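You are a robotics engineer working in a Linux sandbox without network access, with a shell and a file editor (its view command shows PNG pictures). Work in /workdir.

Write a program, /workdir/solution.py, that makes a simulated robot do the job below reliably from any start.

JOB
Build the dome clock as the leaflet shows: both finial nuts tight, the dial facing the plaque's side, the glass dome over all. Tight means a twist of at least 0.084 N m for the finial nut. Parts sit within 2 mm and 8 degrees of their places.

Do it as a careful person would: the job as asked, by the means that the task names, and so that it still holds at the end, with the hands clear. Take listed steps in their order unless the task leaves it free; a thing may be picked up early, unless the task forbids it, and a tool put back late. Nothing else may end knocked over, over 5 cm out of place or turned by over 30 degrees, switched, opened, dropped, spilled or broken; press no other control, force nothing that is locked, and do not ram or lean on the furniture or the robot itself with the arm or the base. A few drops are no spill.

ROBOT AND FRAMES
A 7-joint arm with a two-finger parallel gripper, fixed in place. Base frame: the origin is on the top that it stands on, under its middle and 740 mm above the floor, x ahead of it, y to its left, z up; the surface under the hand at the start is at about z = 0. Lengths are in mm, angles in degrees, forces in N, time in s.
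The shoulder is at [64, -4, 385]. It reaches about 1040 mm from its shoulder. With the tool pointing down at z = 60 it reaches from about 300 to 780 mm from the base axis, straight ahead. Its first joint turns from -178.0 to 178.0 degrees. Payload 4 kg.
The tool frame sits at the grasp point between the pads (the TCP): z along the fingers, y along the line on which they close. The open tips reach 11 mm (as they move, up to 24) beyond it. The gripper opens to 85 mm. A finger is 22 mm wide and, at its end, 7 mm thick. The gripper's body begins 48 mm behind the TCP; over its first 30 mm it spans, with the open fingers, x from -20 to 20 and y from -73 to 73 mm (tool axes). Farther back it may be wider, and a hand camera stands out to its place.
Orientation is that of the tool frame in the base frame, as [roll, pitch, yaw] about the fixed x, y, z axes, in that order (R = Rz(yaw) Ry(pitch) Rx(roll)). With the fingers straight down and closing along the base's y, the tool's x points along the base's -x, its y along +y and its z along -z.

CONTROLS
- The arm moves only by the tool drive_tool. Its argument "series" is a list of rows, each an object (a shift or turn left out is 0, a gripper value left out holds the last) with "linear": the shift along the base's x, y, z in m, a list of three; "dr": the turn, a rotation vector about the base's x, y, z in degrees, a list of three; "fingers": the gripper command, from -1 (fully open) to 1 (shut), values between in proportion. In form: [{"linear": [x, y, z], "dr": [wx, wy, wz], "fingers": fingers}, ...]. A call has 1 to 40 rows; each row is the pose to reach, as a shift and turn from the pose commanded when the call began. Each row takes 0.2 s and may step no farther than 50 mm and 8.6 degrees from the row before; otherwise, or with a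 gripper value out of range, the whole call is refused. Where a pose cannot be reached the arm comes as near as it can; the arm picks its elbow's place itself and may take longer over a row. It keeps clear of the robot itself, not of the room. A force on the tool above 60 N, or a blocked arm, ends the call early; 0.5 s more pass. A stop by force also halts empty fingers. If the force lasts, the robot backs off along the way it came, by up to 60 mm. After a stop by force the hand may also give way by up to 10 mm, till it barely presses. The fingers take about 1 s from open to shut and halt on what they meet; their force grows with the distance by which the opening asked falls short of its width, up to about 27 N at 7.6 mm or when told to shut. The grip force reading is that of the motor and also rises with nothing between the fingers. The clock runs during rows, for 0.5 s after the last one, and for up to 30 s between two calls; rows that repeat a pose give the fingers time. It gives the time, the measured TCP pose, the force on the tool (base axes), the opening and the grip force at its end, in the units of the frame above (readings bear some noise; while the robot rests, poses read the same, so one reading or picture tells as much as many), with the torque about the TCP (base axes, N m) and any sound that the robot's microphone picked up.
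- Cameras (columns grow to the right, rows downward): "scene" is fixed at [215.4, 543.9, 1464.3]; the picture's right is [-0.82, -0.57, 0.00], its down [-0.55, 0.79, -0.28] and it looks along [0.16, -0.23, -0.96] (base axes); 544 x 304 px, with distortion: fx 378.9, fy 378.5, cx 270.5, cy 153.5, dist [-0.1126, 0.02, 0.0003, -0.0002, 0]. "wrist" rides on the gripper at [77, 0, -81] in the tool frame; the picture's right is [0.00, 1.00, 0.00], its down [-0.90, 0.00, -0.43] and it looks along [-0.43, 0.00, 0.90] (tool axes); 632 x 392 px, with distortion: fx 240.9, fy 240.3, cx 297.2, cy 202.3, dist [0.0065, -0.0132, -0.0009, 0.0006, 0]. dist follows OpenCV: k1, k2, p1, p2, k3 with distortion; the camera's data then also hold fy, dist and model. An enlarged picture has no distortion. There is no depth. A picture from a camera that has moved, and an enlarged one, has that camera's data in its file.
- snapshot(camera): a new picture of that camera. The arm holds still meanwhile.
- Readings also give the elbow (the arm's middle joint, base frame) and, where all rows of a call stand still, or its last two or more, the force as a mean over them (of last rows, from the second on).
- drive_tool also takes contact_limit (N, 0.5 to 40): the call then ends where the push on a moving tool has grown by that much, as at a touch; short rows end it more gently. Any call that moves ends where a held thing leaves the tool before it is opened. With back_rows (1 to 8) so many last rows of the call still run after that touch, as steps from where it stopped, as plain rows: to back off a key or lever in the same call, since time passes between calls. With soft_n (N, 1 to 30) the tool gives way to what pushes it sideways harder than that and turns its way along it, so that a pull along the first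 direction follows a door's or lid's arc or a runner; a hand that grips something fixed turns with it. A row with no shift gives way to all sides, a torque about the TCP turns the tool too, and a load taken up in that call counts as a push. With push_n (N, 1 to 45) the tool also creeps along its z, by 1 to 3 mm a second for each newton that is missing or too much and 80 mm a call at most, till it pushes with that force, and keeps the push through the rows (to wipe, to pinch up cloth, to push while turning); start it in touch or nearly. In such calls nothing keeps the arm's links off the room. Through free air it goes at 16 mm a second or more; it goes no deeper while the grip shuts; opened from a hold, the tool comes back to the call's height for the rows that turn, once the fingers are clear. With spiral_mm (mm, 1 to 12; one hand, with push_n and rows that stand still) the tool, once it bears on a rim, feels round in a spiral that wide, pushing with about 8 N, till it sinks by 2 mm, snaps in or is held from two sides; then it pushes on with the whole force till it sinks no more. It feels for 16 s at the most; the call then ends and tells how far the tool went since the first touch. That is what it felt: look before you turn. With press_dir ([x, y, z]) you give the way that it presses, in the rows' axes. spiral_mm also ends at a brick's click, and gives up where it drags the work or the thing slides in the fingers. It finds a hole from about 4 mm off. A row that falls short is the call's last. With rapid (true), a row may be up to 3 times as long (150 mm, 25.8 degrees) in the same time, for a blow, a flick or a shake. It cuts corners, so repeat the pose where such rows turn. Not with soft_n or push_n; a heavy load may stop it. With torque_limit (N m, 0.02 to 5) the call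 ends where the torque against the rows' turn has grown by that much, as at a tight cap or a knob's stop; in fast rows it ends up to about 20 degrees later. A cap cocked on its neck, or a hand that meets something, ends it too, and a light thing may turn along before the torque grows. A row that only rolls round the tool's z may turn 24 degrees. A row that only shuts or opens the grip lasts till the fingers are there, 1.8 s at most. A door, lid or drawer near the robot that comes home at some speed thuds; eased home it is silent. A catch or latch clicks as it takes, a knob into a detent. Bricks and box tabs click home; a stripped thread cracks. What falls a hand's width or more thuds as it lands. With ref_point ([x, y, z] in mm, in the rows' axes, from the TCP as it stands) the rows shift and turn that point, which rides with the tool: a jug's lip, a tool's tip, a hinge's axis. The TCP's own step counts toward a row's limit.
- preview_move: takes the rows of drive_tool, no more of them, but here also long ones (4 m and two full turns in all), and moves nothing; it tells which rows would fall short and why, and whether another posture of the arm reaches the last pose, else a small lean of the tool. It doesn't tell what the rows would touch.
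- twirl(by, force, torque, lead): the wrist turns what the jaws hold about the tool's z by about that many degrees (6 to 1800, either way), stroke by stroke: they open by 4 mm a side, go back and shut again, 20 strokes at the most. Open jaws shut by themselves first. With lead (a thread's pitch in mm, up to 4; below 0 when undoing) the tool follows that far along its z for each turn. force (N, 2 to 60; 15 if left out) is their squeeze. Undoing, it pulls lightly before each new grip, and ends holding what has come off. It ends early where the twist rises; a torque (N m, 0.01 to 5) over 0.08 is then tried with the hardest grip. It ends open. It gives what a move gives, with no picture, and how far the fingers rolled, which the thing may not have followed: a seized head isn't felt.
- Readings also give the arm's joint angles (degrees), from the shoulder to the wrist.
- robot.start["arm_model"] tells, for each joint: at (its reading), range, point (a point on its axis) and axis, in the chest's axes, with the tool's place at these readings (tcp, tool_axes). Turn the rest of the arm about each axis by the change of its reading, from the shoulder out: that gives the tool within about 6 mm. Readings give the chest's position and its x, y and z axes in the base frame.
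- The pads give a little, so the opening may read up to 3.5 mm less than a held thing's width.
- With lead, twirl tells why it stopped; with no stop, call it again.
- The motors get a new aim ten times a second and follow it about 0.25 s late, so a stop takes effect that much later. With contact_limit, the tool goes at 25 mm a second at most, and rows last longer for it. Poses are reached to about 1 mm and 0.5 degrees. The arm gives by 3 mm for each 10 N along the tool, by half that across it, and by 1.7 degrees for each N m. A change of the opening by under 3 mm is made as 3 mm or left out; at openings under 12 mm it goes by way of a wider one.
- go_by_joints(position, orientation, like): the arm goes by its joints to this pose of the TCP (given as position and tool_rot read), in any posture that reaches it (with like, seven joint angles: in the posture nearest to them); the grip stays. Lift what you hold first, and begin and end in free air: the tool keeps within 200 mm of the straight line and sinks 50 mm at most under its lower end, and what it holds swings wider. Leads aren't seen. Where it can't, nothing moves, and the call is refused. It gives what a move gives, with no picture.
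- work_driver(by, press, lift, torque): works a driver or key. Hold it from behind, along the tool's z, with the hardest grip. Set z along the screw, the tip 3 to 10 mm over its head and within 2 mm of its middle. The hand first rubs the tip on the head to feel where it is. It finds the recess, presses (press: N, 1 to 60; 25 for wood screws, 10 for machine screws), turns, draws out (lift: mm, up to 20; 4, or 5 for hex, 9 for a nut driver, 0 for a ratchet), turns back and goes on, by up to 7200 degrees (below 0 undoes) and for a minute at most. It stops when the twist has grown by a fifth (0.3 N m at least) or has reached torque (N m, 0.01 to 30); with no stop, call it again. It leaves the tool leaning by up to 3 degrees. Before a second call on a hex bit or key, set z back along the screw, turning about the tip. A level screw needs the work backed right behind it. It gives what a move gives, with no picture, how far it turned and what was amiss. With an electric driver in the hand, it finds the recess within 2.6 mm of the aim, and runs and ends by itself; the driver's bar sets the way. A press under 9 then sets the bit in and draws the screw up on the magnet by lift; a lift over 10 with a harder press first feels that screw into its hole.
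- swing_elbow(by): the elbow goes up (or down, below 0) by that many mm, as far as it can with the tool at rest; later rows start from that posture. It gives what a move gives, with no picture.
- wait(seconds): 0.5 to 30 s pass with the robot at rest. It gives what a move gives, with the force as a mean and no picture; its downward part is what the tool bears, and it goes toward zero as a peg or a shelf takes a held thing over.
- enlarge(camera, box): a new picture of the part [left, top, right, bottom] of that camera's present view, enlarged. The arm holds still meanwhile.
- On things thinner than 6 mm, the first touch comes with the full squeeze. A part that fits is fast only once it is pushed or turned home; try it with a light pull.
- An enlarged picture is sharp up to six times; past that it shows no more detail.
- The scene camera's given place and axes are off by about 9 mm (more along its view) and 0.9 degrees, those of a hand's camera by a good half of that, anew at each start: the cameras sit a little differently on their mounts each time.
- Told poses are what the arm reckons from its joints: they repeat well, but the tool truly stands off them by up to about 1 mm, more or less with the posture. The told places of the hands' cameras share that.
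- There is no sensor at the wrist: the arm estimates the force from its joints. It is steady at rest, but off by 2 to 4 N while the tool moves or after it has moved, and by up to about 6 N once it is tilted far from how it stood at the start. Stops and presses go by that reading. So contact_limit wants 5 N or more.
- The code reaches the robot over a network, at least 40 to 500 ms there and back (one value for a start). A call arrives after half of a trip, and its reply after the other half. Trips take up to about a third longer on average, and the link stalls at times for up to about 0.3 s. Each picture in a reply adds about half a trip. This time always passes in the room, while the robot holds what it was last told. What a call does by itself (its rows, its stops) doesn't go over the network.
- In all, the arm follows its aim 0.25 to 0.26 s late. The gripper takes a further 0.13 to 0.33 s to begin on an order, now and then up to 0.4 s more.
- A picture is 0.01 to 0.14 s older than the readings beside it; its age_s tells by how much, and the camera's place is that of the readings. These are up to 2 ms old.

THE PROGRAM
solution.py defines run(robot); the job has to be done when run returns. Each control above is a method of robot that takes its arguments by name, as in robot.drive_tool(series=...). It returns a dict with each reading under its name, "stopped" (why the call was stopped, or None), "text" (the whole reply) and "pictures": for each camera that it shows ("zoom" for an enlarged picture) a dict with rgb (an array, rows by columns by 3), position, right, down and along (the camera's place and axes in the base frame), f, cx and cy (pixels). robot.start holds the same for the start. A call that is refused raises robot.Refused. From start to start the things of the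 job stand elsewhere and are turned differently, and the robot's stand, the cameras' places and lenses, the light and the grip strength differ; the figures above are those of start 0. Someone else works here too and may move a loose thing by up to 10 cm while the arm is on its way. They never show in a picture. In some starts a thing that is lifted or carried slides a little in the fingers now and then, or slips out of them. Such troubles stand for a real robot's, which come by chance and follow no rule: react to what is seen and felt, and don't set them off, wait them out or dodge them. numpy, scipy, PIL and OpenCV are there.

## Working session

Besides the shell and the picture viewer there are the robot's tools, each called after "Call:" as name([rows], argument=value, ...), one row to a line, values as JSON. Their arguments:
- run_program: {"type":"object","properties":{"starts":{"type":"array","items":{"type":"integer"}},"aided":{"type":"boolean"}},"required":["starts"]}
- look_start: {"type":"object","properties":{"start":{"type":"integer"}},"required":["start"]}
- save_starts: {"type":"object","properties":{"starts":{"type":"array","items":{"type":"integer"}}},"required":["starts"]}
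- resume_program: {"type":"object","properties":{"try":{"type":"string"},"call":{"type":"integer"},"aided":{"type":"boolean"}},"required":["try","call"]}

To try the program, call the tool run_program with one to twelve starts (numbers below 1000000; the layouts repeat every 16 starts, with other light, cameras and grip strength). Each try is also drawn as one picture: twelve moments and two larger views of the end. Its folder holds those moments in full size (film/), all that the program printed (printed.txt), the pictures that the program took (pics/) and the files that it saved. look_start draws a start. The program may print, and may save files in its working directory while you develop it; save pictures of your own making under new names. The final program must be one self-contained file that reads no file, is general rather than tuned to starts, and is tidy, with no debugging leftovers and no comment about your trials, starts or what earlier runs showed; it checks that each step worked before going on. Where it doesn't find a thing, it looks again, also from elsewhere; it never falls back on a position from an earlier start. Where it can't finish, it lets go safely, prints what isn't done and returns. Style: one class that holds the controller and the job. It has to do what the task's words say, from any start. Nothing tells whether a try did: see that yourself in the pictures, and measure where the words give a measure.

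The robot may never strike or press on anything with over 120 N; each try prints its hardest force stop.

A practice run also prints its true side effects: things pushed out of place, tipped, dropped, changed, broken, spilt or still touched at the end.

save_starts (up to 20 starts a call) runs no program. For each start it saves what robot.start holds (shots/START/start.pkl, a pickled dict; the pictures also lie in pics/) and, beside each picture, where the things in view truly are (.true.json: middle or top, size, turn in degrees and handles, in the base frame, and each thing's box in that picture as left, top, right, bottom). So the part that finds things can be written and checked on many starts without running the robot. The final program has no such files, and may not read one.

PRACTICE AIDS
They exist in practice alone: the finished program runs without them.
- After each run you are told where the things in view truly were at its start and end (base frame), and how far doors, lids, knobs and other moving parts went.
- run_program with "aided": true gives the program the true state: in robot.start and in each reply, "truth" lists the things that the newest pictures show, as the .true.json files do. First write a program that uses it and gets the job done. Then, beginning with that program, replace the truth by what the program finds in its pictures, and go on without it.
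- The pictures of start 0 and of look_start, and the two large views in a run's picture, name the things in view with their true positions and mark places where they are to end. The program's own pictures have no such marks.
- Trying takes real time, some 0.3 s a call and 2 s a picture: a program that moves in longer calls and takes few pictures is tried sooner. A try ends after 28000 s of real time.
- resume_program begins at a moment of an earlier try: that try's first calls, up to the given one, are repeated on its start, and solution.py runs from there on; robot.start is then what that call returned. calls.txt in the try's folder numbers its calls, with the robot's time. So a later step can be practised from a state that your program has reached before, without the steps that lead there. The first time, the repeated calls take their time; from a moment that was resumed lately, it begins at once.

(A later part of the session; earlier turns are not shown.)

```bash
cd /workdir && cat dev/p3.py dev/p4.py
```

```text
# --------------------------------------------------------------------------------------- vision

def project(view, points):
    """The pixels and depths at which a view shows points."""
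    local = (np.asarray(points, float) - view.pose[:3, 3]) @ view.pose[:3, :3]
    depth = np.maximum(local[..., 2], 1e-3)
    return local[..., :2] * (view.f / depth)[..., None] + view.centre, depth


def rays(view, pixels):
    flat = (np.asarray(pixels, float) - view.centre) / view.f
    return np.concatenate([flat, np.ones(flat.shape[:-1] + (1,))], axis=-1) @ view.pose[:3, :3].T


def inside(view, pixels, border=2):
    size = np.array(view.rgb.shape[1::-1])
    return np.all((pixels >= border) & (pixels < size - 1 - border), axis=-1)


def sample(image, pixels):
    """An image's values at an array of pixels with two leading axes."""
    return cv2.remap(image, pixels.astype(np.float32), None, cv2.INTER_LINEAR, borderMode=cv2.BORDER_REPLICATE)


def channels(view, blur):
    """Brightness and two colour differences of a view, smoothed."""
    blur = round(2 * max(blur, 0.5) ** 0.5) ** 2 / 4
    if blur not in view.cache:
        mix = np.array([[0.2, 0.25, 0.15], [0.0, 0.9, -0.9], [0.7, -0.7, 0.0]], np.float32)
        view.cache[blur] = cv2.GaussianBlur(view.rgb.astype(np.float32) @ mix.T, (0, 0), max(blur, 0.7))
    return view.cache[blur]


def outline(shape, T, view, blockers=(), count=200):
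    """Points on those edges of a model that a view can show, with the edges' directions, in the model's frame."""
    eye = carry(inverse(T), view.pose[:3, 3])
    sight = eye - shape.a
    sight /= np.linalg.norm(sight, axis=1, keepdims=True)
    left, right = np.sum(sight * shape.left, axis=1), np.sum(sight * shape.right, axis=1)
    shown = np.nonzero((left * right < 0) | (shape.sharp & (np.minimum(left, right) > 0.05)))[0]
    span = shape.b[shown] - shape.a[shown]
    length = np.linalg.norm(np.cross(span, sight[shown]), axis=1) + 1e-9
    total = np.cumsum(length)
    marks = (np.arange(count) + 0.5) * total[-1] / count
    edge = np.searchsorted(total, marks)
    points = shape.b[shown[edge]] - span[edge] * ((total[edge] - marks) / length[edge])[:, None]
    keep = ~hidden(points, eye, shape, margin=-0.04, owner=shape.owner[shown[edge]])
    world = carry(T, points)
    keep &= inside(view, project(view, world)[0], 4)
    for other, at, margin in list(blockers) + view.blockers:
        if keep.any():
            keep[keep] = ~hidden(world[keep], view.pose[:3, 3], other, at, margin)
    along = span[edge][keep]
    return points[keep], along / np.linalg.norm(along, axis=1, keepdims=True), total[-1] / count


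def edge_geometry(view, T, points, along):
    """Pixels, depths and the unit normals in the picture of edge points."""
    pixels, depth = project(view, carry(T, points))
    tangent = project(view, carry(T, points + 0.05 * along))[0] - pixels
    tangent /= np.linalg.norm(tangent, axis=1, keepdims=True) + 1e-12
    return pixels, depth, tangent[:, ::-1] * [1, -1]


def find_edges(view, pixels, normal, reach):
    """For each pixel the offset along its normal, within about reach pixels, to the likeliest edge, and its strength."""
    step = max(0.7, reach / 5)
    image = channels(view, 0.8 * step)
    offsets = np.arange(-11, 12) * step
    line = pixels[:, None] + normal[:, None] * offsets[:, None]
    tangent = (normal[:, ::-1] * [1, -1] * 1.6 * step)[:, None]
    profile = sum(sample(image, line + k * tangent) for k in (-1, 0, 1)) / 3
    slope = np.linalg.norm(profile[:, 2:] - profile[:, :-2], axis=2) / (profile[:, 1:-1, 0] + 25)
    centre, before, after = slope[:, 1:-1], slope[:, :-2], slope[:, 2:]
    offsets = offsets[2:-2]
    strength = centre ** 2 / (centre ** 2 + 0.07 ** 2) * ((centre >= before) & (centre > after))
    best = np.argmax(strength * np.sqrt(np.sqrt(centre)) * np.exp(-0.5 * (offsets / reach) ** 2), axis=1)
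    rows = np.arange(len(best))
    a, b, c = before[rows, best], centre[rows, best], after[rows, best]
    fraction = np.clip(0.5 * (c - a) / np.maximum(2 * b - a - c, 1e-6), -0.5, 0.5)
    return offsets[best] + fraction * step, strength[rows, best]


def fit(shape, T, views, others=(), reaches=(1.2, 0.7, 0.35, 0.2), slack=(20, 20, 20, 60, 60, 60), prior=None, count=200):
    """Moves a model until its edges lie on the edges in the views, each of which may be a little out of place.

    slack is how far the pose may plausibly differ from the prior, along and about the three axes.
    Returns the pose, the share of the model's edges that the views confirm, and the length confirmed.
    """
    prior = T if prior is None else prior
    stiffness = np.diag(1 / np.square(np.asarray(slack, float)))
    firmness = np.eye(3) / (0.25 if len(views) > 1 else 0.001) ** 2
    offsets = np.zeros((len(views), 3))
    for reach in reaches:
        edges = []
        for view, offset in zip(views, offsets):
            points, along, spacing = outline(shape, T, view, others, count)
            if len(points) >= 6:
                pixels, depth, normal = edge_geometry(view, shift(offset) @ T, points, along)
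                grain = depth.mean() / view.f
                away, strength = find_edges(view, pixels, normal, max(reach / grain, 1.0))
                edges.append(Record(view=view, offset=offset, points=points, targets=pixels + normal * away[:, None],
                                    normal=normal, strength=strength, grain=grain, spacing=spacing))
        if not edges:
            return T, 0.0, 0.0
        for narrowing in (1.0, 0.7, 0.5, 0.4):
            middle = carry(T, shape.middle)
            hessian = stiffness.copy()
            gradient = stiffness @ np.r_[carry(prior, shape.middle) - middle, twist(T, prior)]
            for e in edges:
                world = carry(T, e.points)
                pixels, depth = project(e.view, world + e.offset)
                miss = np.sum((e.targets - pixels) * e.normal, axis=1) * depth / e.view.f
                slant = np.sum(e.normal * (pixels - e.view.centre), axis=1) / e.view.f
                push = np.column_stack([e.normal, -slant]) @ e.view.pose[:3, :3].T
                jacobian = np.hstack([push, np.radians(np.cross(world - middle, push))])
                width = max(reach * narrowing, 0.5 * e.grain)
                weight = e.strength / (1 + (miss / width) ** 2) ** 2 * 40 / count / (0.08 + 0.3 * e.grain) ** 2
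                e.hessian = jacobian.T @ (jacobian * weight[:, None])
                e.gradient = jacobian.T @ ((miss + push @ e.offset) * weight)
                e.give = np.linalg.inv(e.hessian[:3, :3] + firmness)
                e.hits = np.sum(e.strength * np.exp(-0.5 * (miss / (0.07 + 0.5 * e.grain)) ** 2))
                hessian += e.hessian - e.hessian[:, :3] @ e.give @ e.hessian[:3]
                gradient += e.gradient - e.hessian[:, :3] @ e.give @ e.gradient[:3]
            step = np.linalg.solve(hessian, gradient)
            T = shift(middle + step[:3]) @ turn(step[3:]) @ shift(-middle) @ T
            for e in edges:
                e.offset[:] = e.give @ (e.gradient - e.hessian @ step)[:3]
    share = sum(e.hits for e in edges) / sum(len(e.points) for e in edges)
    return T, share, sum(e.hits * e.spacing for e in edges) / len(views)



# -------------------------------------------------------------------------------- finding things

CHANCE = 0.12


def camera_pose(shot):
    T = shift(shot["position"])
    T[:3, :3] = Rotation.from_matrix(np.column_stack([shot["right"], shot["down"], shot["along"]])).as_matrix()
    return T


def grid(x0, x1, y0, y1, step, z=0.0, at=np.eye(4)):
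    """Points in rows and columns on a level plane."""
    x, y = np.meshgrid(np.arange(x0, x1, step), np.arange(y0, y1, step))
    return carry(at, np.stack([x, y, np.full(x.shape, z)], axis=-1))


def shades(view):
    """The logarithms of a view's red, green and blue."""
    if "shades" not in view.cache:
        view.cache["shades"] = np.log(cv2.GaussianBlur(view.rgb.astype(np.float32), (0, 0), 0.7) + 10)
    return view.cache["shades"]


def evidence(view, colour, wood):
    """1 where a view has a colour and -1 where it has not, judged against the shades of the boards' wood."""
    if colour not in view.cache:
        r, g, b = cv2.split(shades(view) - wood)
        glare = np.clip(shades(view)[..., 1] - 5.42, 0, 1) * 6
        cues = {"brass": g - b + 0.4 * (g - r) + glare - 0.15, "ivory": np.minimum(b - 0.1, b - r - 0.2),
                "wood": 0.25 + r - g}
        view.cache[colour] = np.clip(cues[colour] / 0.1, -1, 1)
    return view.cache[colour]


def open_sight(view, others=()):
    """The pixels of a view that neither the fingers nor those of some other things that have a margin cover."""
    mask = np.ones(view.rgb.shape[:2], np.uint8)
    for shape, T, margin in view.blockers + list(others):
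        middle, depth = project(view, carry(T, shape.middle))
        for hull in shape.hulls:
            if hull.opaque and margin > 0 and (depth < 2 * shape.radius or inside(view, middle, -2 * shape.radius * view.f / depth)):
                pixels, depths = project(view, carry(T, hull.corners))
                if depths.max() > 5:
                    polygon = cv2.convexHull(np.clip(pixels, -20000, 20000).round().astype(np.int32))
                    cv2.fillConvexPoly(mask, polygon, 0)
                    cv2.polylines(mask, [polygon], True, 0, int(2 * margin * view.f / max(depths.mean(), 60)) + 2)
    return mask


def flatten(view, image, points, mask):
    """The values of an image of a view at a grid of points, and where a mask lets the view show these points."""
    pixels, depth = project(view, points)
    shown = inside(view, pixels) & (depth > 30)
    pixels = np.clip(pixels, -10, 10000)
    return sample(image, pixels), shown & (sample(mask, pixels) > 0)


def consensus(views, colour, wood, points, others=()):
    """How well the views agree that each point of a grid has a colour, from -1 to 1."""
    total, weights = np.zeros((2, *points.shape[:2]), np.float32)
    for view in views:
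        value, shown = flatten(view, evidence(view, colour, wood), points, open_sight(view, others))
        total += value * shown
        weights += shown
    return (total - 0.5) / (weights + 0.5)


def find_mat(views):
    """The pose of the green work mat, with x along it, and the shades of the wooden boards on it."""
    points = grid(-300, 1100, -700, 1000, 5.0)
    layers = [flatten(view, cv2.GaussianBlur(shades(view), (0, 0), 1.2), points, open_sight(view)) for view in views]
    green = np.max([np.where(shown, np.minimum(s[..., 1] - s[..., 0], 2 * (s[..., 1] - s[..., 2]) + 0.25), -1)
                    for s, shown in layers], axis=0)
    mask = (green > np.sort(green, axis=None)[-1000] - 0.12).astype(np.uint8)
    mask = cv2.morphologyEx(mask, cv2.MORPH_OPEN, np.ones((4, 4), np.uint8))
    if not mask.any():
        raise Trouble("the work mat is not in sight")
    centre, size, direction = cv2.minAreaRect(points[mask > 0][:, :2].astype(np.float32))
    mat = shift(*centre, 0) @ turn(Z, direction + 90 * (size[0] < size[1]))
    boards = (mask == 0) & np.all(np.abs(carry(inverse(mat), points)) < [300, 110, 1], axis=-1)
    return mat, np.median(np.concatenate([s[shown & boards] for s, shown in layers[1:]]), axis=0)


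def on_level(poses, sights, height=0.0):
    """Where sight lines, each given in its own camera's frame, meet a level plane."""
    lines = np.einsum("nij,nj->ni", poses[:, :3, :3], sights)
    return poses[:, :2, 3] + lines[:, :2] * ((height - poses[:, 2, 3]) / lines[:, 2])[:, None]


def landmarks(views):
    """Spots that two views from different places both show, as the told poses and the sight lines of both."""
    sift = cv2.SIFT_create(1000, contrastThreshold=0.01, enable_precise_upscale=True)
    marks, pairs = [], []
    for view in views:
        points, looks = sift.detectAndCompute(cv2.cvtColor(view.rgb, cv2.COLOR_RGB2GRAY), open_sight(view))
        if len(points) > 20:
            sights = rays(view, [point.pt for point in points]) @ view.pose[:3, :3]
            poses = np.tile(view.told, (len(points), 1, 1))
            marks.append(Record(looks=looks, sights=sights, poses=poses, places=on_level(poses, sights)))
    for a, b in combinations(marks, 2):
        near = (cdist(a.places, b.places) < 35).astype(np.uint8)
        if np.abs(a.poses[0] - b.poses[0]).max() > 5 and near.sum() > 500:
            choices = [m for m in cv2.BFMatcher().knnMatch(a.looks, b.looks, 2, near) if len(m) == 2]
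            sure = [(m.queryIdx, m.trainIdx) for m, rival in choices if m.distance < min(0.7 * rival.distance, 250)]
            if len(sure) > 5:
                i, j = np.transpose(sure)
                pairs.append((a.poses[i], a.sights[i], b.poses[j], b.sights[j]))
    if not pairs:
        raise Trouble("the hand camera could not be calibrated")
    return [np.concatenate(column) for column in zip(*pairs)]


def calibrate(views):
    """Finds how the hand camera really sits, from the grain of the table and the boards seen from several places.

    Returns the correction of the camera's told pose and the places at which the table was recognised.
    """
    poses, sights, other_poses, other_sights = landmarks(views)

    def gaps(error, height):
        correction = shift(error[:3]) @ turn(error[3:])
        return on_level(poses @ correction, sights, height) - on_level(other_poses @ correction, other_sights, height)

    def settle(error, widths, heights):
        for width in widths:
            misses = np.linalg.norm([gaps(error, height) for height in heights], axis=2)
            height, weight = np.take(heights, misses.argmin(axis=0)), 1 / (1 + (misses.min(axis=0) / width) ** 2)
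            miss, *others = ((gaps(error + e, height) * weight[:, None]).ravel() for e in 0.01 * np.eye(7, 6, -1))
            error = error - np.linalg.lstsq(np.transpose(others - miss) / 0.01, miss)[0]
        return np.sum(weight ** 2), error

    rough = settle(np.zeros(6), np.geomspace(12, 0.8, 12), [0.0])[1]
    up = np.r_[poses[0, 2, :3], 0, 0, 0]
    error = max((settle(rough + up * rise, np.geomspace(1.5, 0.5, 8), [0.0, BOARD_TOP]) for rise in (0, 4.5, 9)),
                key=lambda result: result[0])[1]
    correction = shift(error[:3]) @ turn(error[3:])
    return correction, on_level(poses @ correction, sights)[np.linalg.norm(gaps(error, 0.0), axis=1) < 0.6]


def best_views(views, place, others=(), most=7):
    """The sharpest views that show a place, each from another side."""
    chosen = []
    for view in sorted(views, key=lambda view: project(view, place)[1] / view.f):
        eye = view.pose[:3, 3]
        if (inside(view, project(view, place)[0], 8) and all(angle(eye - place, v.pose[:3, 3] - place) > 6 for v in chosen)
                and not any(hidden(place[None], eye, shape, T)[0] for shape, T, _ in view.blockers + list(others))):
            chosen.append(view)
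    return chosen[:most]


def patches(scores, points, distance, band, headings):
    """The likeliest poses, best first, of a patch in a map. distance tells how far outside of it a point lies."""
    step = np.linalg.norm(points[0, 1] - points[0, 0])
    along = bearing(points[0, 1] - points[0, 0])
    reach = 230 // step * step
    matches = []
    for yaw in headings:
        around = grid(-reach, reach + 1, -reach, reach + 1, step, at=turn(Z, -yaw))
        outside = distance(around[..., 0], around[..., 1])
        stencil = np.select([outside < -band, outside < 0, outside < band], [0.1, 1, -1]).astype(np.float32)
        matches.append(cv2.filter2D(scores, -1, stencil, borderType=cv2.BORDER_CONSTANT))
    match, poses = np.max(matches, axis=0), []
    for _ in range(3):
        best = np.unravel_index(match.argmax(), match.shape)
        poses.append(shift(points[best] * [1, 1, 0]) @ turn(Z, along + headings[np.argmax([m[best] for m in matches])]))
        match[np.linalg.norm(points - points[best], axis=-1) < 30] = -np.inf
    return poses


def attitudes(kind, tilt, spin):
    """A kind of thing at a tilt in all headings, with its middle over the origin and its lowest point level with it."""
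    for yaw in np.arange(0, 360 if tilt % 180 else max(kind.period, 1), 24 if kind.shape.radius < 20 else 12):
        T = turn(Z, yaw) @ turn(Y, tilt) @ turn(Z, spin)
        yield shift(-carry(T, kind.shape.middle) * [1, 1, 0] - Z * carry(T, kind.shape.corners)[:, 2].min()) @ T


def silhouettes(kind, spot, views, masks, wood):
    """The poses near a spot on its support in which a kind of thing would explain most of its colour, with that area."""
    size, step, height = 96, kind.shape.radius / 22, spot[2] + 7
    points = grid(*np.array([-size, size - 1] * 2) * step / 2, step, 7, shift(spot))
    maps = scipy.fft.rfft2([np.multiply(*flatten(view, evidence(view, kind.colour, wood), points, mask))
                            for view, mask in zip(views, masks)])
    moves = np.stack(np.meshgrid(*[np.fft.fftfreq(size, 1 / size) * step] * 2), axis=-1)
    too_far = np.linalg.norm(moves, axis=-1) > 6 + 0.55 * kind.shape.radius

    def match(T):
        stencils = np.zeros((len(views), size, size), np.float32)
        hulls = [(carry(T, hull.corners), kind.paint.get(i, 1)) for i, hull in enumerate(kind.shape.hulls)]
        for stencil, view in zip(stencils, views):
            eye = view.pose[:3, 3]
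            for corners, paint in sorted(hulls, key=lambda hull: -np.linalg.norm(hull[0].mean(axis=0) - eye)):
                flat = eye + (corners - eye) * ((height - eye[2]) / (corners[:, 2:] - eye[2]))
                polygon = cv2.convexHull(((flat - points[0, 0])[:, :2] * 8 / step).astype(np.int32))
                cv2.fillConvexPoly(stencil, polygon, paint, shift=3)
        areas = scipy.fft.irfft2(np.sum(maps * scipy.fft.rfft2(stencils).conj(), axis=0)) * step ** 2 / len(views)
        best = np.unravel_index(np.where(too_far, -np.inf, areas).argmax(), areas.shape)
        return areas[best], shift(*moves[best], 0) @ T

    found = []
    for rest in kind.rests:
        matches = [match(shift(spot) @ T) for T in attitudes(kind, *rest)]
        areas = np.array([area for area, _ in matches])
        peaks = np.nonzero((areas >= np.roll(areas, 1)) & (areas >= np.roll(areas, -1)))[0]
        found += [matches[i] for i in peaks[np.argsort(-areas[peaks])[:2]]]
    return found


def recognise(kinds, spots, views, others, wood):
    """Which of some kinds of thing is near one of the spots, as (kind, pose, share of its edges seen), or None."""
    masks = [open_sight(view, others) for view in views]
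    guesses = [(area, kind, T) for kind in kinds for spot in spots
               for area, T in silhouettes(kind, spot, views, masks, wood)]
    most = max(area for area, _, _ in guesses)
    dice = np.random.default_rng(0)

    def judge(kind, T):
        slack = (6, 6, 0.2, 0.1, 0.1, 20) if abs(T[2, 2]) > 0.9998 else (6, 6, 3, 20, 20, 20)
        T, share, length = fit(kind.shape, T, views, others, np.geomspace(1 + kind.shape.radius / 12, 0.3, 5), slack, count=120)
        return Record(merit=length * (1 - CHANCE / max(share, 0.01)), kind=kind, pose=T, share=share)

    def varied(result, change):
        middle = shift(result.kind.shape.hulls[0].middle)
        return max(result, judge(result.kind, result.pose @ middle @ change @ inverse(middle)), key=lambda r: r.merit)

    results = [judge(kind, T) for area, kind, T in guesses if area > max(0.7 * most, 30)]
    for _ in range(6 if results else 0):
        results = sorted(results, key=lambda r: -r.merit)[:6]
        if DEBUG: print('     ',*[f'{r.kind.name[-5:]} {r.share:.2f} {r.merit:.0f} {angle(r.pose[:3,2],Z):.0f} |' for r in results[:4]])
        if results[0].share > 0.55:
            break
        for axis in (X, Y, Z):
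            results[0] = varied(results[0], turn(axis, 180))
        results = [varied(r, shift(dice.normal(0, r.kind.shape.radius / 20, 3)) @ turn(dice.normal(0, 7, 3))) for r in results]
    return max(results, key=lambda r: r.merit, default=None)
```

```bash
cd /workdir && cat dev/p5.py dev/patch_stock.py; cat dev/sv.py
```

```text
# ------------------------------------------------------------------------------------ the worker

SEEN = 0.22
MARGIN = 12.0
LOOSE_TOP = 72.0
SIGHT = unit([-0.57, 0, 0.82])
LEVEL = (30, 30, 0.05, 0.02, 0.02, 15)


class Trouble(Exception):
    """A step did not go as planned."""


class Thing:
    """Something on the table. Its seat is its pose on the clock's base, once it has been put there."""

    def __init__(self, kind, pose):
        self.kind, self.pose, self.seat = kind, pose, None


class Clockmaker:
    """Controls the arm and builds the clock."""

    def __init__(self, robot):
        self.robot = robot
        self.read(robot.start)
        self.lens = robot.start["pictures"]["wrist"]
        self.mount = inverse(self.tool) @ camera_pose(self.lens)
        self.correction = np.eye(4)
        self.things = [Thing(STAND, np.eye(4))]
        self.floor = 0.0
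        self.held = self.hold = None

    # ------------------------------------------------------------------------------- moving

    def read(self, reply):
        self.tool = shift(reply["position"])
        self.tool[:3, :3] = Rotation.from_euler("xyz", reply["tool_rot"], degrees=True).as_matrix()
        self.gap = reply["finger_gap"]
        self.joints = np.array(reply["joint angles"], float)
        self.force = np.array(reply["contact_force"], float)
        return reply

    def glide(self, goal, step=25.0, **options):
        """Moves the tool along a straight line. Returns why it was stopped, if it was."""
        way, rotation = goal[:3, 3] - self.tool[:3, 3], twist(self.tool, goal)
        count = min(38, int(max(np.linalg.norm(way) / step, np.linalg.norm(rotation) / 6)) + 1)
        shares = np.minimum(np.arange(1, count + 3) / count, 1)
        rows = [{"linear": (way * s / 1000).tolist(), "dr": (rotation * s).tolist()} for s in shares]
        return self.read(self.robot.drive_tool(series=rows, **options))["stopped"]

    def open_to(self, gap):
        if abs(gap - self.gap) > 1.5:
            self.read(self.robot.drive_tool(series=[{"fingers": float(np.clip(1 - gap / 42.5, -1, 1))}]))

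    def obstacles(self, but=()):
        """Points on everything that the hand has to keep clear of."""
        return np.concatenate([carry(thing.pose, thing.kind.shape.cloud) for thing in self.things
                               if thing is not self.held and thing not in but])

    def clearance(self, tool, gap, cloud, most, load=None):
        """How far the hand, and a load given as its model and its pose in the hand, stay from table and cloud."""
        for shape, T in [(hand(round(gap)), tool)] + ([(load[0], tool @ load[1])] if load else []):
            most = min(most, (shape.corners @ T[2, :3]).min() + T[2, 3] - self.floor)
            if most > 0:
                most = room(shape, T, cloud, most)
        return most

    def route(self, goal):
        """The lowest clear way to a pose: how far to rise first, and the joint angles and poses to pass from there."""
        cloud = self.obstacles()
        load = self.held and (self.held.kind.shape, self.hold)
        low = min(self.tool[2, 3], goal[2, 3])
        for level in [low, *np.arange(low // 25 * 25 + 25, 520, 25)]:
            start, end = (shift(Z * max(0.0, level - T[2, 3])) @ T for T in (self.tool, goal))
            rise = start[2, 3] - self.tool[2, 3]
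            first = self.joints
            if rise > 0:
                first = nudged(first, start)
            last = posture(end, first)[0]
            if last is None:
                continue
            error = start[:3, 3] - limbs(first)[2][:3, 3]
            count = int(np.abs(last - first).max() / 4 + np.linalg.norm(end[:3, 3] - start[:3, 3]) / 15) + 2
            way = []
            for share in np.linspace(0, 1, count):
                joints = first + share * (last - first)
                elbow, wrist, tool = limbs(joints)
                tool = shift((1 - share) * error) @ tool
                if self.clearance(tool, self.gap, cloud, MARGIN, load) < MARGIN or not passes(elbow, wrist, cloud[len(STAND.shape.cloud):]):
                    break
                way.append((joints, tool))
            else:
                pieces = int(np.abs(last - first).max() / 70) + 1
                return rise, [way[round(k * (count - 1) / pieces)] for k in range(1, pieces + 1)]
        raise Trouble("there is no clear way for the arm")

    def travel(self, goal):
        """Goes up, across and down to a pose, clear of everything that is known."""
        rise, way = self.route(goal)
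        for _ in range(3):
            if rise > 0:
                self.check(self.glide(shift(Z * (rise + 2)) @ self.tool))
                rise, way = self.route(goal)
        for joints, tool in way:
            orientation = Rotation.from_matrix(tool[:3, :3]).as_euler("xyz", degrees=True)
            try:
                reply = self.robot.go_by_joints(position=tool[:3, 3].tolist(), orientation=orientation.tolist(),
                                                like=joints.tolist())
            except self.robot.Refused as refusal:
                raise Trouble(f"the arm refused a move: {refusal}")
            self.check(self.read(reply)["stopped"])
        self.check(self.glide(goal))

    def reach(self, goal):
        """Travels to a pose if there is a clear way to it, and tells whether there was."""
        try:
            self.route(goal)
        except Trouble:
            return False
        self.travel(goal)
        return True

    def check(self, stopped):
        if stopped:
            raise Trouble(f"a move was stopped: {stopped}")

    # ------------------------------------------------------------------------------ looking

    def picture(self, box=None, camera="wrist"):
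        """An undistorted view of a box of a camera's picture, or of all of it."""
        height, width = self.robot.start["pictures"][camera]["rgb"].shape[:2]
        box = [0, 0, width, height] if box is None else [int(v) for v in box]
        shot = self.robot.enlarge(camera=camera, box=box)["pictures"]["zoom"]
        told = camera_pose(shot)
        on_hand = camera == "wrist"
        return Record(rgb=np.asarray(shot["rgb"]), told=told, pose=told @ self.correction if on_hand else told,
                      f=shot["f"], centre=np.array([shot["cx"], shot["cy"]]), cache={},
                      blockers=[(hand(round(self.gap), False), self.tool, 0.8)] if on_hand else [])

    def close_up(self, place, size):
        """An enlarged view of what lies within some distance of a place."""
        lens = Record(pose=self.tool @ self.mount @ self.correction, f=self.lens["f"],
                      centre=np.array([self.lens["cx"], self.lens["cy"]]))
        pixel, depth = project(lens, place)
        whole = np.array(self.lens["rgb"].shape[1::-1])
        half = whole * np.clip(size * lens.f / depth / whole[1], 1 / 12, 1 / 2)
        pixel = np.clip(pixel, half, whole - half)
        return self.picture(np.r_[pixel - half, pixel + half])

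    def look(self, place, size, count, slant, distance, but=(), seen=()):
        """Enlarged views of a place from several sides, if possible at a slant from the vertical and at a distance."""
        cloud, others = self.obstacles(), self.others(*but)
        target = place + size / 3 * np.array([[0, 0, 0], X, -X, Y, -Y])
        options = []
        for towards, lean, farther in product(range(0, 360, 15), range(-40, 61, 10), (1, 1.25, 1.6)):
            T = pointing(towards, lean)
            sight = T[:3, :3] @ SIGHT
            T = placed(T, place - farther * distance * sight - T[:3, :3] @ self.mount[:3, 3])
            cost = abs(angle(sight, -Z) - slant) + 30 * (farther - 1) + 0.2 * max(lean, 0)
            if cost < 60:
                joints, awkward = posture(T, self.joints)
                options += [(cost + 0.3 * awkward, T, sight, joints)] * (joints is not None)
        views, apart = [], 1.6 * slant * np.sin(np.pi / max(count, 3))
        while options and len(views) < count:
            sights = [place - view.pose[:3, 3] for view in [*seen, *views]]
            options.sort(key=lambda o: -o[0] - 0.03 * np.abs(o[3] - self.joints).sum()
                         - sum(max(0.0, apart - angle(o[2], sight)) for sight in sights))
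            while options:
                _, T, _, _ = options.pop()
                eye = carry(T, self.mount[:3, 3])
                if (self.clearance(T, self.gap, cloud, MARGIN) >= MARGIN
                        and not any(hidden(target, eye, shape, at).sum() > 1 for shape, at, _ in others) and self.reach(T)):
                    views.append(self.close_up(place, size))
                    break
        return views

    def overlook(self, place, towards, height=340):
        """Takes the hand high over a place, or as near to that as it comes with ease."""
        out = (np.asarray(place) - SHOULDER) * [1, 1, 0]
        place = SHOULDER * [1, 1, 0] + unit(out) * np.clip(np.linalg.norm(out), 310, 620) + Z * height
        poses = [pointing(towards + extra, 0, place) for extra in (0, 15, -15, 30, -30)]
        self.travel(min(poses, key=lambda T: posture(T, self.joints)[1] + angle(T[:3, 0], heading(towards)) / 2))

    def survey(self):
        """Pictures of the whole work place from above everything on it."""
        self.floor = 280.0
        self.open_to(85)
        wide = [self.picture(camera="scene"), self.picture()]
        self.check(self.glide(placed(self.tool, [*self.tool[:2, 3], 360])))
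        centre = find_mat(wide)[0][:3, 3]
        for extra in (120, 0, -120):
            self.overlook(centre, bearing(centre - SHOULDER) + extra, 360)
            wide.append(self.picture())
        self.mat, self.wood = find_mat(wide)
        stations = [(x, -50 * s, 90 * s) for s in SIDES for x in (-260, 0, 260)] + [(-100, 0, 0), (100, 0, 180)]
        stations = [(carry(self.mat, [x, y, 0]), bearing(self.mat[:3, 0]) + towards) for x, y, towards in stations]
        stations.sort(key=lambda station: wrap(station[1] - bearing(station[0] - SHOULDER)))
        views = wide[2:]
        for place, towards in stations:
            self.overlook(place, towards)
            views += [self.picture(box) for box in self.tiles()]
        self.floor = 0.0
        self.correction, self.table = calibrate(views)
        for view in views:
            view.pose = view.told @ self.correction
        return views

    def tiles(self):
        """The whole picture of the hand camera, and three boxes that show its clear part twice as large."""
        height, width = self.lens["rgb"].shape[:2]
        corners = [(0, 0.08 * height), (0.45 * width, 0.08 * height), (0.22 * width, 0.4 * height)]
        return [None] + [(x, y, x + width / 2, y + height / 2) for x, y in corners]

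    # ------------------------------------------------------------------------ knowing the place

    def others(self, *but):
        """The known things that may hide something, as models, poses and margins."""
        return [(thing.kind.shape, thing.pose, -0.5 if thing.kind in BOARDS else 1.0) for thing in self.things
                if thing is not self.held and thing not in but]

    def support(self, points, margin=0.0):
        """The height of what things would lie on at some points: the table or a board."""
        height = np.zeros(np.shape(points)[:-1])
        for thing in self.things:
            if thing.kind in BOARDS:
                local = np.abs(carry(inverse(thing.pose), points)[..., :2])
                height[np.all(local < thing.kind.shape.hulls[0].high[:2] + margin, axis=-1)] = BOARD_TOP
        return height

    def missing(self):
        """The kinds of the parts whose places aren't known, one for each part."""
        kinds = [BASE] + [kind for kind, _ in STEPS]
        for thing in self.things:
            if thing.kind in kinds:
                kinds.remove(thing.kind)
        return kinds

    def standing(self, kind, T, views):
        """The pose of a thing that stands level near pose T, and the share of its edges that the views confirm."""
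        views = best_views(views, carry(T, kind.shape.middle), self.others())
        return fit(kind.shape, T, views, self.others(), (6, 3, 1.5, 0.8), LEVEL, count=300)[:2]

    def find_boards(self, views):
        """Finds the two boards, and the parts that stand in their holders."""
        points = grid(-420, 421, -138, 139, 3.0, BOARD_TOP, self.mat)
        scores = consensus(views, "wood", self.wood, points, self.others())
        for board in BOARDS:
            a, b = board.shape.hulls[0].high[:2]
            options = []
            for T in patches(scores, points, lambda x, y: np.maximum(abs(x) - a, abs(y) - b), 10, range(-90, 90, 4)):
                for spin in (0, 180):
                    pose, share = self.standing(board, T @ turn(Z, spin), views)
                    parts = [(part, *self.standing(part, pose @ at, views)) for owner, part, at in HOLDERS if owner is board]
                    options.append((share + np.mean([part[2] for part in parts]), pose, parts))
            _, pose, parts = max(options, key=lambda option: option[0])
            self.things += [Thing(board, pose)] + [Thing(part, T) for part, T, share in parts if share > SEEN]
            scores[self.support(points) > 0] = -1

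    def find_leaflet(self, views):
        points = grid(-520, 520, -480, 480, 3.0, 0, self.mat)
        scores = consensus(views, "ivory", self.wood, points, self.others())
        away = 0 if self.mat[:3, 1] @ self.mat[:3, 3] > 0 else 180
        guesses = patches(scores, points, lambda x, y: np.maximum(abs(x) - 212, np.where(y < 20, -y, 99)), 20,
                          range(away - 40, away + 41, 2))
        pose, _ = max((self.standing(LEAFLET, T, views) for T in guesses), key=lambda option: option[1])
        self.things.append(Thing(LEAFLET, pose))

    def find_dome(self, views, points):
        """Looks for the dome by its knob."""
        points = points + Z * DOME.holds[0][0]
        scores = consensus(views, "brass", self.wood, points, self.others())
        options = [self.standing(DOME, T, views) for T in patches(scores, points, lambda x, y: np.hypot(x, y) - 11, 10, [0])]
        pose, share = max(options, key=lambda option: option[1])
        if share > SEEN:
            self.things.append(Thing(DOME, pose))

    def find_base(self, views):
        """Looks for the clock's base by its brass plate and its plaque."""
        points = grid(-620, 620, -480, 480, 3.0, PLATE_TOP, self.mat)
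        scores = consensus(views, "brass", self.wood, points, self.others())
        for T in patches(scores, points, lambda x, y: np.hypot(x, y) - 48, 12, [0]):
            T = self.standing(BASE, T, views)[0]
            ring = np.array([[T[:3, 3] + 63 * heading(degrees) + 8 * Z for degrees in range(360)]])
            plaque = ndimage.uniform_filter1d(consensus(views, "brass", self.wood, ring)[0], 33, mode="wrap").argmax()
            pose, share = self.standing(BASE, shift(T[:3, 3]) @ turn(Z, plaque + 90), views)
            if share > SEEN:
                self.things.append(Thing(BASE, pose))
                return

    def blobs(self, views, points, colour):
        """Where the views agree on a colour that no known thing explains, as middles and areas, largest first."""
        scores = consensus(views, colour, self.wood, points + (7 + self.support(points))[..., None] * Z, self.others())
        labels, count = ndimage.label(ndimage.gaussian_filter(scores, 0.8) > -0.3)
        cell = np.linalg.norm(points[0, 1] - points[0, 0]) ** 2
        found = [(points[labels == label].mean(axis=0), np.sum(labels == label) * cell) for label in range(1, count + 1)
                 if scores[labels == label].max() > 0]
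        return sorted((blob for blob in found if blob[1] > 45), key=lambda blob: -blob[1])

    def identify(self, spot, kinds, size):
        """Looks closely at a spot and notes which of some kinds of thing is there."""
        views = self.look(spot + (0.4 * size + self.support(spot)) * Z, size, 3, 40, 215)
        spots = [spot + Z * height for height in {float(self.support(spot, 12 * s)) for s in SIDES}]
        found = len(views) > 1 and recognise(kinds, spots, views, self.others(), self.wood)
        if found and found.share > SEEN:
            self.things.append(Thing(found.kind, found.pose))
            return self.things[-1]

    def scan(self, views, points):
        """Looks for the missing parts wherever the views show something new, within a grid of points on the table."""
        if DOME in self.missing():
            self.find_dome(views, points)
        empty = [np.full(3, np.inf)]
        self.floor = LOOSE_TOP
        for colour in ["brass"] * 3 + ["ivory"]:
            if any(kind.colour == colour for kind in self.missing()):
                for spot, area in self.blobs(views, points, colour)[:20]:
                    kinds = [kind for kind in dict.fromkeys(self.missing()) if kind not in (BASE, DOME)
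                             and kind.colour == colour and 0.33 * kind.shape.radius ** 2 < area]
                    size = 8 + 1.3 * max((kind.shape.radius for kind in kinds), default=0)
                    if kinds and cdist([spot], empty).min() > 5 and not self.identify(spot, kinds, size):
                        empty.append(spot)
        self.floor = 0.0

    def take_stock(self, views):
        """Finds everything on the table in the views of a survey."""
        self.find_leaflet(views)
        self.find_base(views)
        self.find_boards(views)
        self.scan(views, grid(-620, 620, -480, 480, 2.5, 0, self.mat))

import pickle,time
DEBUG=0
def pk(v): return dict(png=cv2.imencode('.png',v.rgb)[1],told=v.told,f=v.f,centre=v.centre,tool=v.blockers[0][1] if v.blockers else None)
def run(robot):
    c=Clockmaker(robot);TR={};LOG=[];BL=[]
    e=robot.enlarge
    def enl(**k):
        r=e(**k)
        for t in r.get('truth',[]): TR[(t['name'],tuple(t['centre']))]=t
        return r
    robot.enlarge=enl
    global recognise
    rec=recognise
    def rec2(kinds,spots,views,others,wood):
        r=rec(kinds,spots,views,others,wood)
        LOG.append(dict(kinds=[k.name for k in kinds],spots=spots,views=[pk(v) for v in views],things=[(t.kind.name,t.pose) for t in c.things],result=r and (r.kind.name,r.pose,r.share)))
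        return r
    recognise=rec2
    try:
        c.take_stock(c.survey())
        for t in c.things:
            if t.kind is BALL:
                m=carry(t.pose,[0,0,7.5]);BL.append(dict(centre=m,views=[pk(v) for v in c.look(m,12,5,72,135,but=(t,))]))
    finally:
        pickle.dump(dict(log=LOG,balls=BL,truth=list(TR.values()),E=c.correction,wood=c.wood,mat=c.mat,table=c.table,things=[(t.kind.name,t.pose) for t in c.things]),open('stock.pkl','wb'))
    print('missing',[k.name for k in c.missing()],len(LOG),round(time.process_time()))
exec(open('/workdir/dev/dv.py').read())
for f in ('p4','p5'): exec(open(f'/workdir/dev/{f}.py').read())
import pickle,time
def unpk(v,E=np.eye(4),name=''):
    return Record(rgb=cv2.imdecode(v['png'],1),told=v['told'],pose=v['told']@E if v['tool'] is not None else v['told'],f=v['f'],centre=v['centre'],cache={},weight=1.,name=name,
      blockers=[(hand(85,False),v['tool'],.8)] if v['tool'] is not None else [])
def SV(s,cal=True):
    f=sorted(glob.glob(f'/workdir/runs/01[234]_start{s}/survey.pkl'))[-1]
    d=pickle.load(open(f,'rb'));E=np.eye(4);d=Record(**d)
    if cal: E,d.table=pickle.load(open(f'/workdir/dev/cal{s}.pkl','rb'))
    d.E=E;d.wide=[unpk(v,E,f'w{i}') for i,v in enumerate(d.wide)];d.views=[unpk(v,E,f'{s}:{i}') for i,v in enumerate(d.views)]
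    return d
DEBUG=0
NAMES={'base':'dome clock base','platform':'clock platform','movement':'dome clock movement','crest':'dial crest'}
def offline(s):
    class R: pass
    r=R();r.start=pickle.load(open(f'/workdir/shots/{s%16}/start.pkl','rb'))
    c=Clockmaker(r);d=SV(s);c.mat,c.wood=find_mat(d.wide);c.correction=d.E;c.table=d.table
    return c,d
def compare(c,truth,quiet=True):
    out=[]
    for t in c.things:
        tr=[x for x in truth if x['name']==NAMES.get(t.kind.name,t.kind.name)]
        if not tr: continue
        w=carry(t.pose,t.kind.shape.corners);m=carry(t.pose,t.kind.shape.middle)
        x=min(tr,key=lambda x:np.linalg.norm(m-x['centre']));e=m-x['centre'];tilt=angle(t.pose[:3,2],Z)
        dy=wrap(bearing(t.pose[:3,0])-x['yaw'],t.kind.period) if t.kind.period and tilt<40 else 0
        bad=np.linalg.norm(e)>2.6 or (t.kind is not BALL and abs(tilt-x['tilt'])>6) or abs(dy)>4
        if bad or not quiet: out.append(f"{t.kind.name} {m[:2].round()} e{e.round(1)} tilt {tilt:.0f}/{x['tilt']} dy {dy:.0f}")
    return out
ALL=[BASE,CUP,CARRIER,BALL,PLINTH,COLUMN,PLATFORM,NUT,MOVEMENT,CREST,DOME,LEFT_BOARD,RIGHT_BOARD,LEAFLET,STAND];KN={k.name:k for k in ALL}
def stock(s):
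    f=sorted(glob.glob(f'/workdir/runs/*_start{s}/stock.pkl'))[-1];d=Record(**pickle.load(open(f,'rb')))
    for e in d.log+getattr(d,'balls',[]): e['views']=[unpk(v,d.E) for v in e['views']]
    return d
```

View /workdir/start0/pics/000_scene.png

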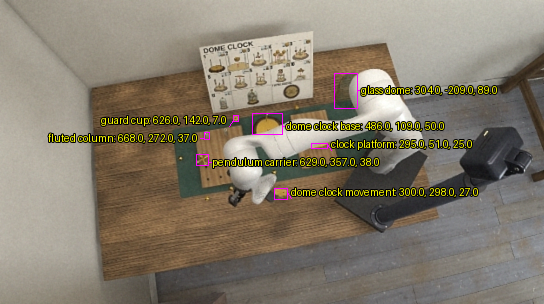

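```bash
cd /workdir && ls; ls pics | head -50; ls runs | tail -30; cat dev/dv.py; cat dev/t20.py; cat dev/tile.py; ls runs/016_start37; cat shots/0/pics/000_scene.true.json | head -c 2500
```

```text
dev
pics
runs
shots
show_truth.py
solution.py
start0
leaf.png
scenes0.png
scenes1.png
t.png
t2.png
t3.png
009_start0
009_start10
009_start2
010_start0
011_start0
012_start16
012_start28
013_start17
013_start18
013_start19
013_start20
013_start21
013_start22
013_start23
014_start18
014_start24
014_start25
014_start26
014_start27
014_start29
014_start30
014_start31
015_start33
015_start36
016_start37
016_start38
016_start41
016_start43
016_start46
016_start47
import sys,glob,json,os
for f in ('p1','p2','p3'):
    if os.path.exists(f'/workdir/dev/{f}.py'): exec(open(f'/workdir/dev/{f}.py').read())
from scipy.optimize import least_squares
np.set_printoptions(suppress=True,precision=2,linewidth=170)
MOUNT=np.eye(4);MOUNT[:3,3]=[77.25,0,-81.2];MOUNT[:3,:3]=np.column_stack([Y,unit([-.9028,0,-.43]),unit([-.43,0,.9028])])
def load(f,E=np.eye(4)):
    d=json.load(open(f[:-4]+'.json'));T=np.eye(4);T[:3,:3]=Rotation.from_matrix(np.column_stack([d['right'],d['down'],d['along']])).as_matrix();T[:3,3]=d['position']
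    return Record(rgb=cv2.imread(f)[:,:,::-1].copy(),told=T,pose=T@E,f=d['f'],centre=np.array([d['cx'],d['cy']]),cache={},blockers=[],weight=1.,d=d,name=os.path.basename(f)[:-4])
def E6(x): return shift(x[:3])@turn(x[3:6])
def draw(view,items,scale=1,gamma=1.3,crop=None,count=500,blockers=()):
    im=(255*(view.rgb[:,:,::-1]/255.)**(1/gamma)).astype('u1');im=cv2.resize(im,None,fx=scale,fy=scale,interpolation=cv2.INTER_CUBIC);allp=[]
    for shape,T in items:
        p,_,_=outline(shape,T,view,blockers,count)
        px=(project(view,carry(T,p))[0]+.5)*scale-.5;allp+=list(px)
        for u in px: cv2.circle(im,(int(u[0]*16),int(u[1]*16)),10,(255,0,200),-1,cv2.LINE_AA,4)
    if crop and allp:
        c=(np.min(allp,0)+np.max(allp,0))/2;im=cv2.getRectSubPix(im,crop,tuple(map(float,c)))
    cv2.putText(im,getattr(view,'name',''),(3,12),0,.4,(255,255,0),1)
    return im
def sheet(ims,n,out='/workdir/pics/t.png'):
    h=max(i.shape[0] for i in ims);w=max(i.shape[1] for i in ims)
    ims=[cv2.copyMakeBorder(i,0,h-i.shape[0],0,w-i.shape[1],0) for i in ims]
    while len(ims)%n: ims.append(ims[0]*0)
    cv2.imwrite(out,np.vstack([np.hstack(ims[i:i+n]) for i in range(0,len(ims),n)]))
def ba(files,verbose=False):
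    V=[load(f) for f in files];sift=cv2.SIFT_create(1200,contrastThreshold=0.01,enable_precise_upscale=True);K=[]
    for v in V:
        k,d=sift.detectAndCompute(cv2.cvtColor(v.rgb,cv2.COLOR_RGB2GRAY),None);K.append((np.array([p.pt for p in k]),d))
    M=[]
    def setp(x):
        for i,v in enumerate(V):
            v.pose=v.told@E6(x)
            if len(x)>6: e=x[6+6*i:12+6*i];v.pose=shift(e[:3])@placed(turn(e[3:])@v.pose,v.pose[:3,3])
    def epi(i,j,a,b):
        ra,rb=rays(V[i],a),rays(V[j],b);t=V[j].pose[:3,3]-V[i].pose[:3,3]
        n=np.cross(t,ra);n/=np.linalg.norm(n,axis=1,keepdims=True);return np.sum(n*rb,1)/np.linalg.norm(rb,axis=1)*V[j].f
    def gnd(i,a,z=0):
        r=rays(V[i],a);o=V[i].pose[:3,3];return o+r*((z-o[2])/r[:,2:])
    for i in range(len(V)):
        for j in range(i):
            m=cv2.BFMatcher().knnMatch(K[i][1],K[j][1],k=2);m=[a for a,b in m if a.distance<.75*b.distance]
            if len(m)<12: continue
            a=K[i][0][[q.queryIdx for q in m]];b=K[j][0][[q.trainIdx for q in m]]
            ok=np.linalg.norm(gnd(i,a)-gnd(j,b),axis=1)<30
            if ok.sum()<12: continue
            H,inl=cv2.findHomography(a[ok],b[ok],cv2.RANSAC,.7);inl=inl.ravel()>0
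            if inl.sum()>=12: M.append((i,j,a[ok][inl][:60],b[ok][inl][:60]))
    def res(x):
        setp(x);r=[(project(V[j],gnd(i,a))[0]-b).ravel()/.4 for i,j,a,b in M]
        return np.concatenate(r+[(x[6:].reshape(-1,6)/[.2,.2,.2,.03,.03,.03]).ravel()*3])
    r=least_squares(res,np.zeros(6),loss='cauchy',f_scale=3);x1=r.x
    r=least_squares(res,np.r_[r.x,np.zeros(6*len(V))],loss='cauchy',f_scale=2,max_nfev=15)
    if verbose: print(len(M),x1,'\n',r.x[:6],np.median(abs(r.fun))*.4);print(r.x[6:].reshape(-1,6).std(0))
    return r.x[:6]
exec(open('/workdir/dev/sv.py').read())
ims=[]
for s in map(int,sys.argv[1:]):
    d=stock(s);c=Record(things=[Thing(KN[n],T) for n,T in d.things])
    print(s,[f"{e['result'][0][-5:]}{e['result'][2]:.2f}" if e['result'] else None for e in d.log],compare(c,d.truth))
    for b in d.balls:
        t=min([t for t in d.truth if 'ball' in t['name']],key=lambda t:np.linalg.norm(t['centre']-b['centre']))
        row=[]
        for v in b['views']:
            p,dep=project(v,b['centre']);r=int(11*v.f/dep)
            im=cv2.resize(cv2.getRectSubPix(v.rgb,(2*r,2*r),tuple(map(float,p)))[...,::-1],(128,128),interpolation=cv2.INTER_AREA);im=(255*(im/255)**.75).astype('u1')
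            e=v.pose[:3,3]-b['centre'];cv2.putText(im,f"{t['tilt']} {angle(e,Z):.0f} {bearing(e):.0f}",(2,10),0,.38,(255,255,0),1);row.append(im)
        ims+=row+[row[0]*0]*(5-len(row))
sheet(ims,10)
import sys,cv2,numpy as np,os
out=sys.argv[1];n=int(sys.argv[2]);sc=float(sys.argv[3]);fs=sys.argv[4:]
ims=[]
for f in fs:
    im=cv2.imread(f);im=cv2.resize(im,(int(632*sc),int(390*sc)),interpolation=cv2.INTER_AREA)
    if os.environ.get('FLIP'): im=im[::-1,::-1].copy()
    g=float(os.environ.get('G',1))
    if g!=1: im=(255*(im/255.)**(1/g)).astype(np.uint8)
    cv2.putText(im,os.path.basename(f)[:-4],(4,14),0,.5,(255,255,0),1);ims.append(im)
while len(ims)%n: ims.append(ims[0]*0)
cv2.imwrite(out,np.vstack([np.hstack(ims[i:i+n]) for i in range(0,len(ims),n)]))
calls.txt
film
film.png
pics
printed.txt
solution.py
stock.pkl
{"time_s": 0.0, "things": [{"name": "dome clock base", "centre": [486.0, 109.0, 50.0], "size": [128.0, 130.0, 99.0], "yaw": -45.0, "tilt": 0, "foot_top_z": [0.0, 99.0], "box": [252, 113, 282, 134]}, {"name": "guard cup", "centre": [626.0, 142.0, 7.0], "size": [23.0, 23.0, 13.0], "yaw": 10.0, "tilt": 0, "foot_top_z": [0.0, 13.0], "box": [233, 115, 238, 121]}, {"name": "pendulum carrier", "centre": [629.0, 357.0, 38.0], "size": [41.0, 41.0, 58.0], "yaw": 113.0, "tilt": 0, "foot_top_z": [9.0, 67.0], "box": [196, 154, 208, 165]}, {"name": "pendulum ball", "centre": [706.0, 404.0, 8.0], "size": [16.0, 16.0, 16.0], "yaw": -39.0, "tilt": 0, "foot_top_z": [0.0, 16.0]}, {"name": "pendulum ball", "centre": [370.0, 238.0, 8.0], "size": [16.0, 16.0, 16.0], "yaw": 60.0, "tilt": 0, "foot_top_z": [0.0, 16.0]}, {"name": "pendulum ball", "centre": [523.0, 470.0, 8.0], "size": [16.0, 16.0, 16.0], "yaw": 22.0, "tilt": 116, "foot_top_z": [-6.0, 21.0]}, {"name": "pendulum ball",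 "centre": [471.0, 386.0, 8.0], "size": [16.0, 16.0, 16.0], "yaw": 162.0, "tilt": 0, "foot_top_z": [0.0, 16.0]}, {"name": "column plinth", "centre": [440.0, 239.0, 5.0], "size": [16.0, 16.0, 10.0], "yaw": 80.0, "tilt": 0, "foot_top_z": [0.0, 10.0]}, {"name": "fluted column", "centre": [668.0, 272.0, 37.0], "size": [11.0, 12.0, 56.0], "yaw": -135.0, "tilt": 0, "foot_top_z": [9.0, 65.0], "box": [204, 132, 209, 139]}, {"name": "column plinth", "centre": [407.0, 194.0, 5.0], "size": [16.0, 16.0, 10.0], "yaw": 137.0, "tilt": 0, "foot_top_z": [0.0, 10.0]}, {"name": "fluted column", "centre": [615.0, 219.0, 37.0], "size": [11.0, 12.0, 56.0], "yaw": -135.0, "tilt": 0, "foot_top_z": [9.0, 65.0]}, {"name": "clock platform", "centre": [295.0, 51.0, 25.0], "size": [94.0, 26.0, 12.0], "yaw": -135.0, "tilt": 0, "foot_top_z": [19.0, 31.0], "box": [311, 143, 327, 148]}, {"name": "dome clock movement", "centre": [300.0, 298.0, 27.0], "size": [52.0, 29.0, 54.0], "yaw": -152.0, "tilt": 0, "foot_top_z": [0.0, 54.0], "box": [274, 188, 287, 199]}, {"name": "dial crest", "centre": [307.0, -22.0, 27.0], "size": [38.0, 4.0, 26.0], "yaw": -135.0, "tilt": 0, "foot_top_z": [14.0, 40.0]}, {"name": "glass dome", "centre": [304.0, -209.0, 89.0], "size": [104.0, 106.0, 178.0], "yaw": -170.0, "tilt": 0, "foot_top_z": [0.0, 178.0], "box": [334, 73, 357, 108]}, {"name": "finial nut", "centre": [453.0, -45.0, 7.0], "size": [13.0, 14.0, 25.0], "yaw": -30.0, "tilt": 90, "foot_top_z": [0.0, 13.0]}]}
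```

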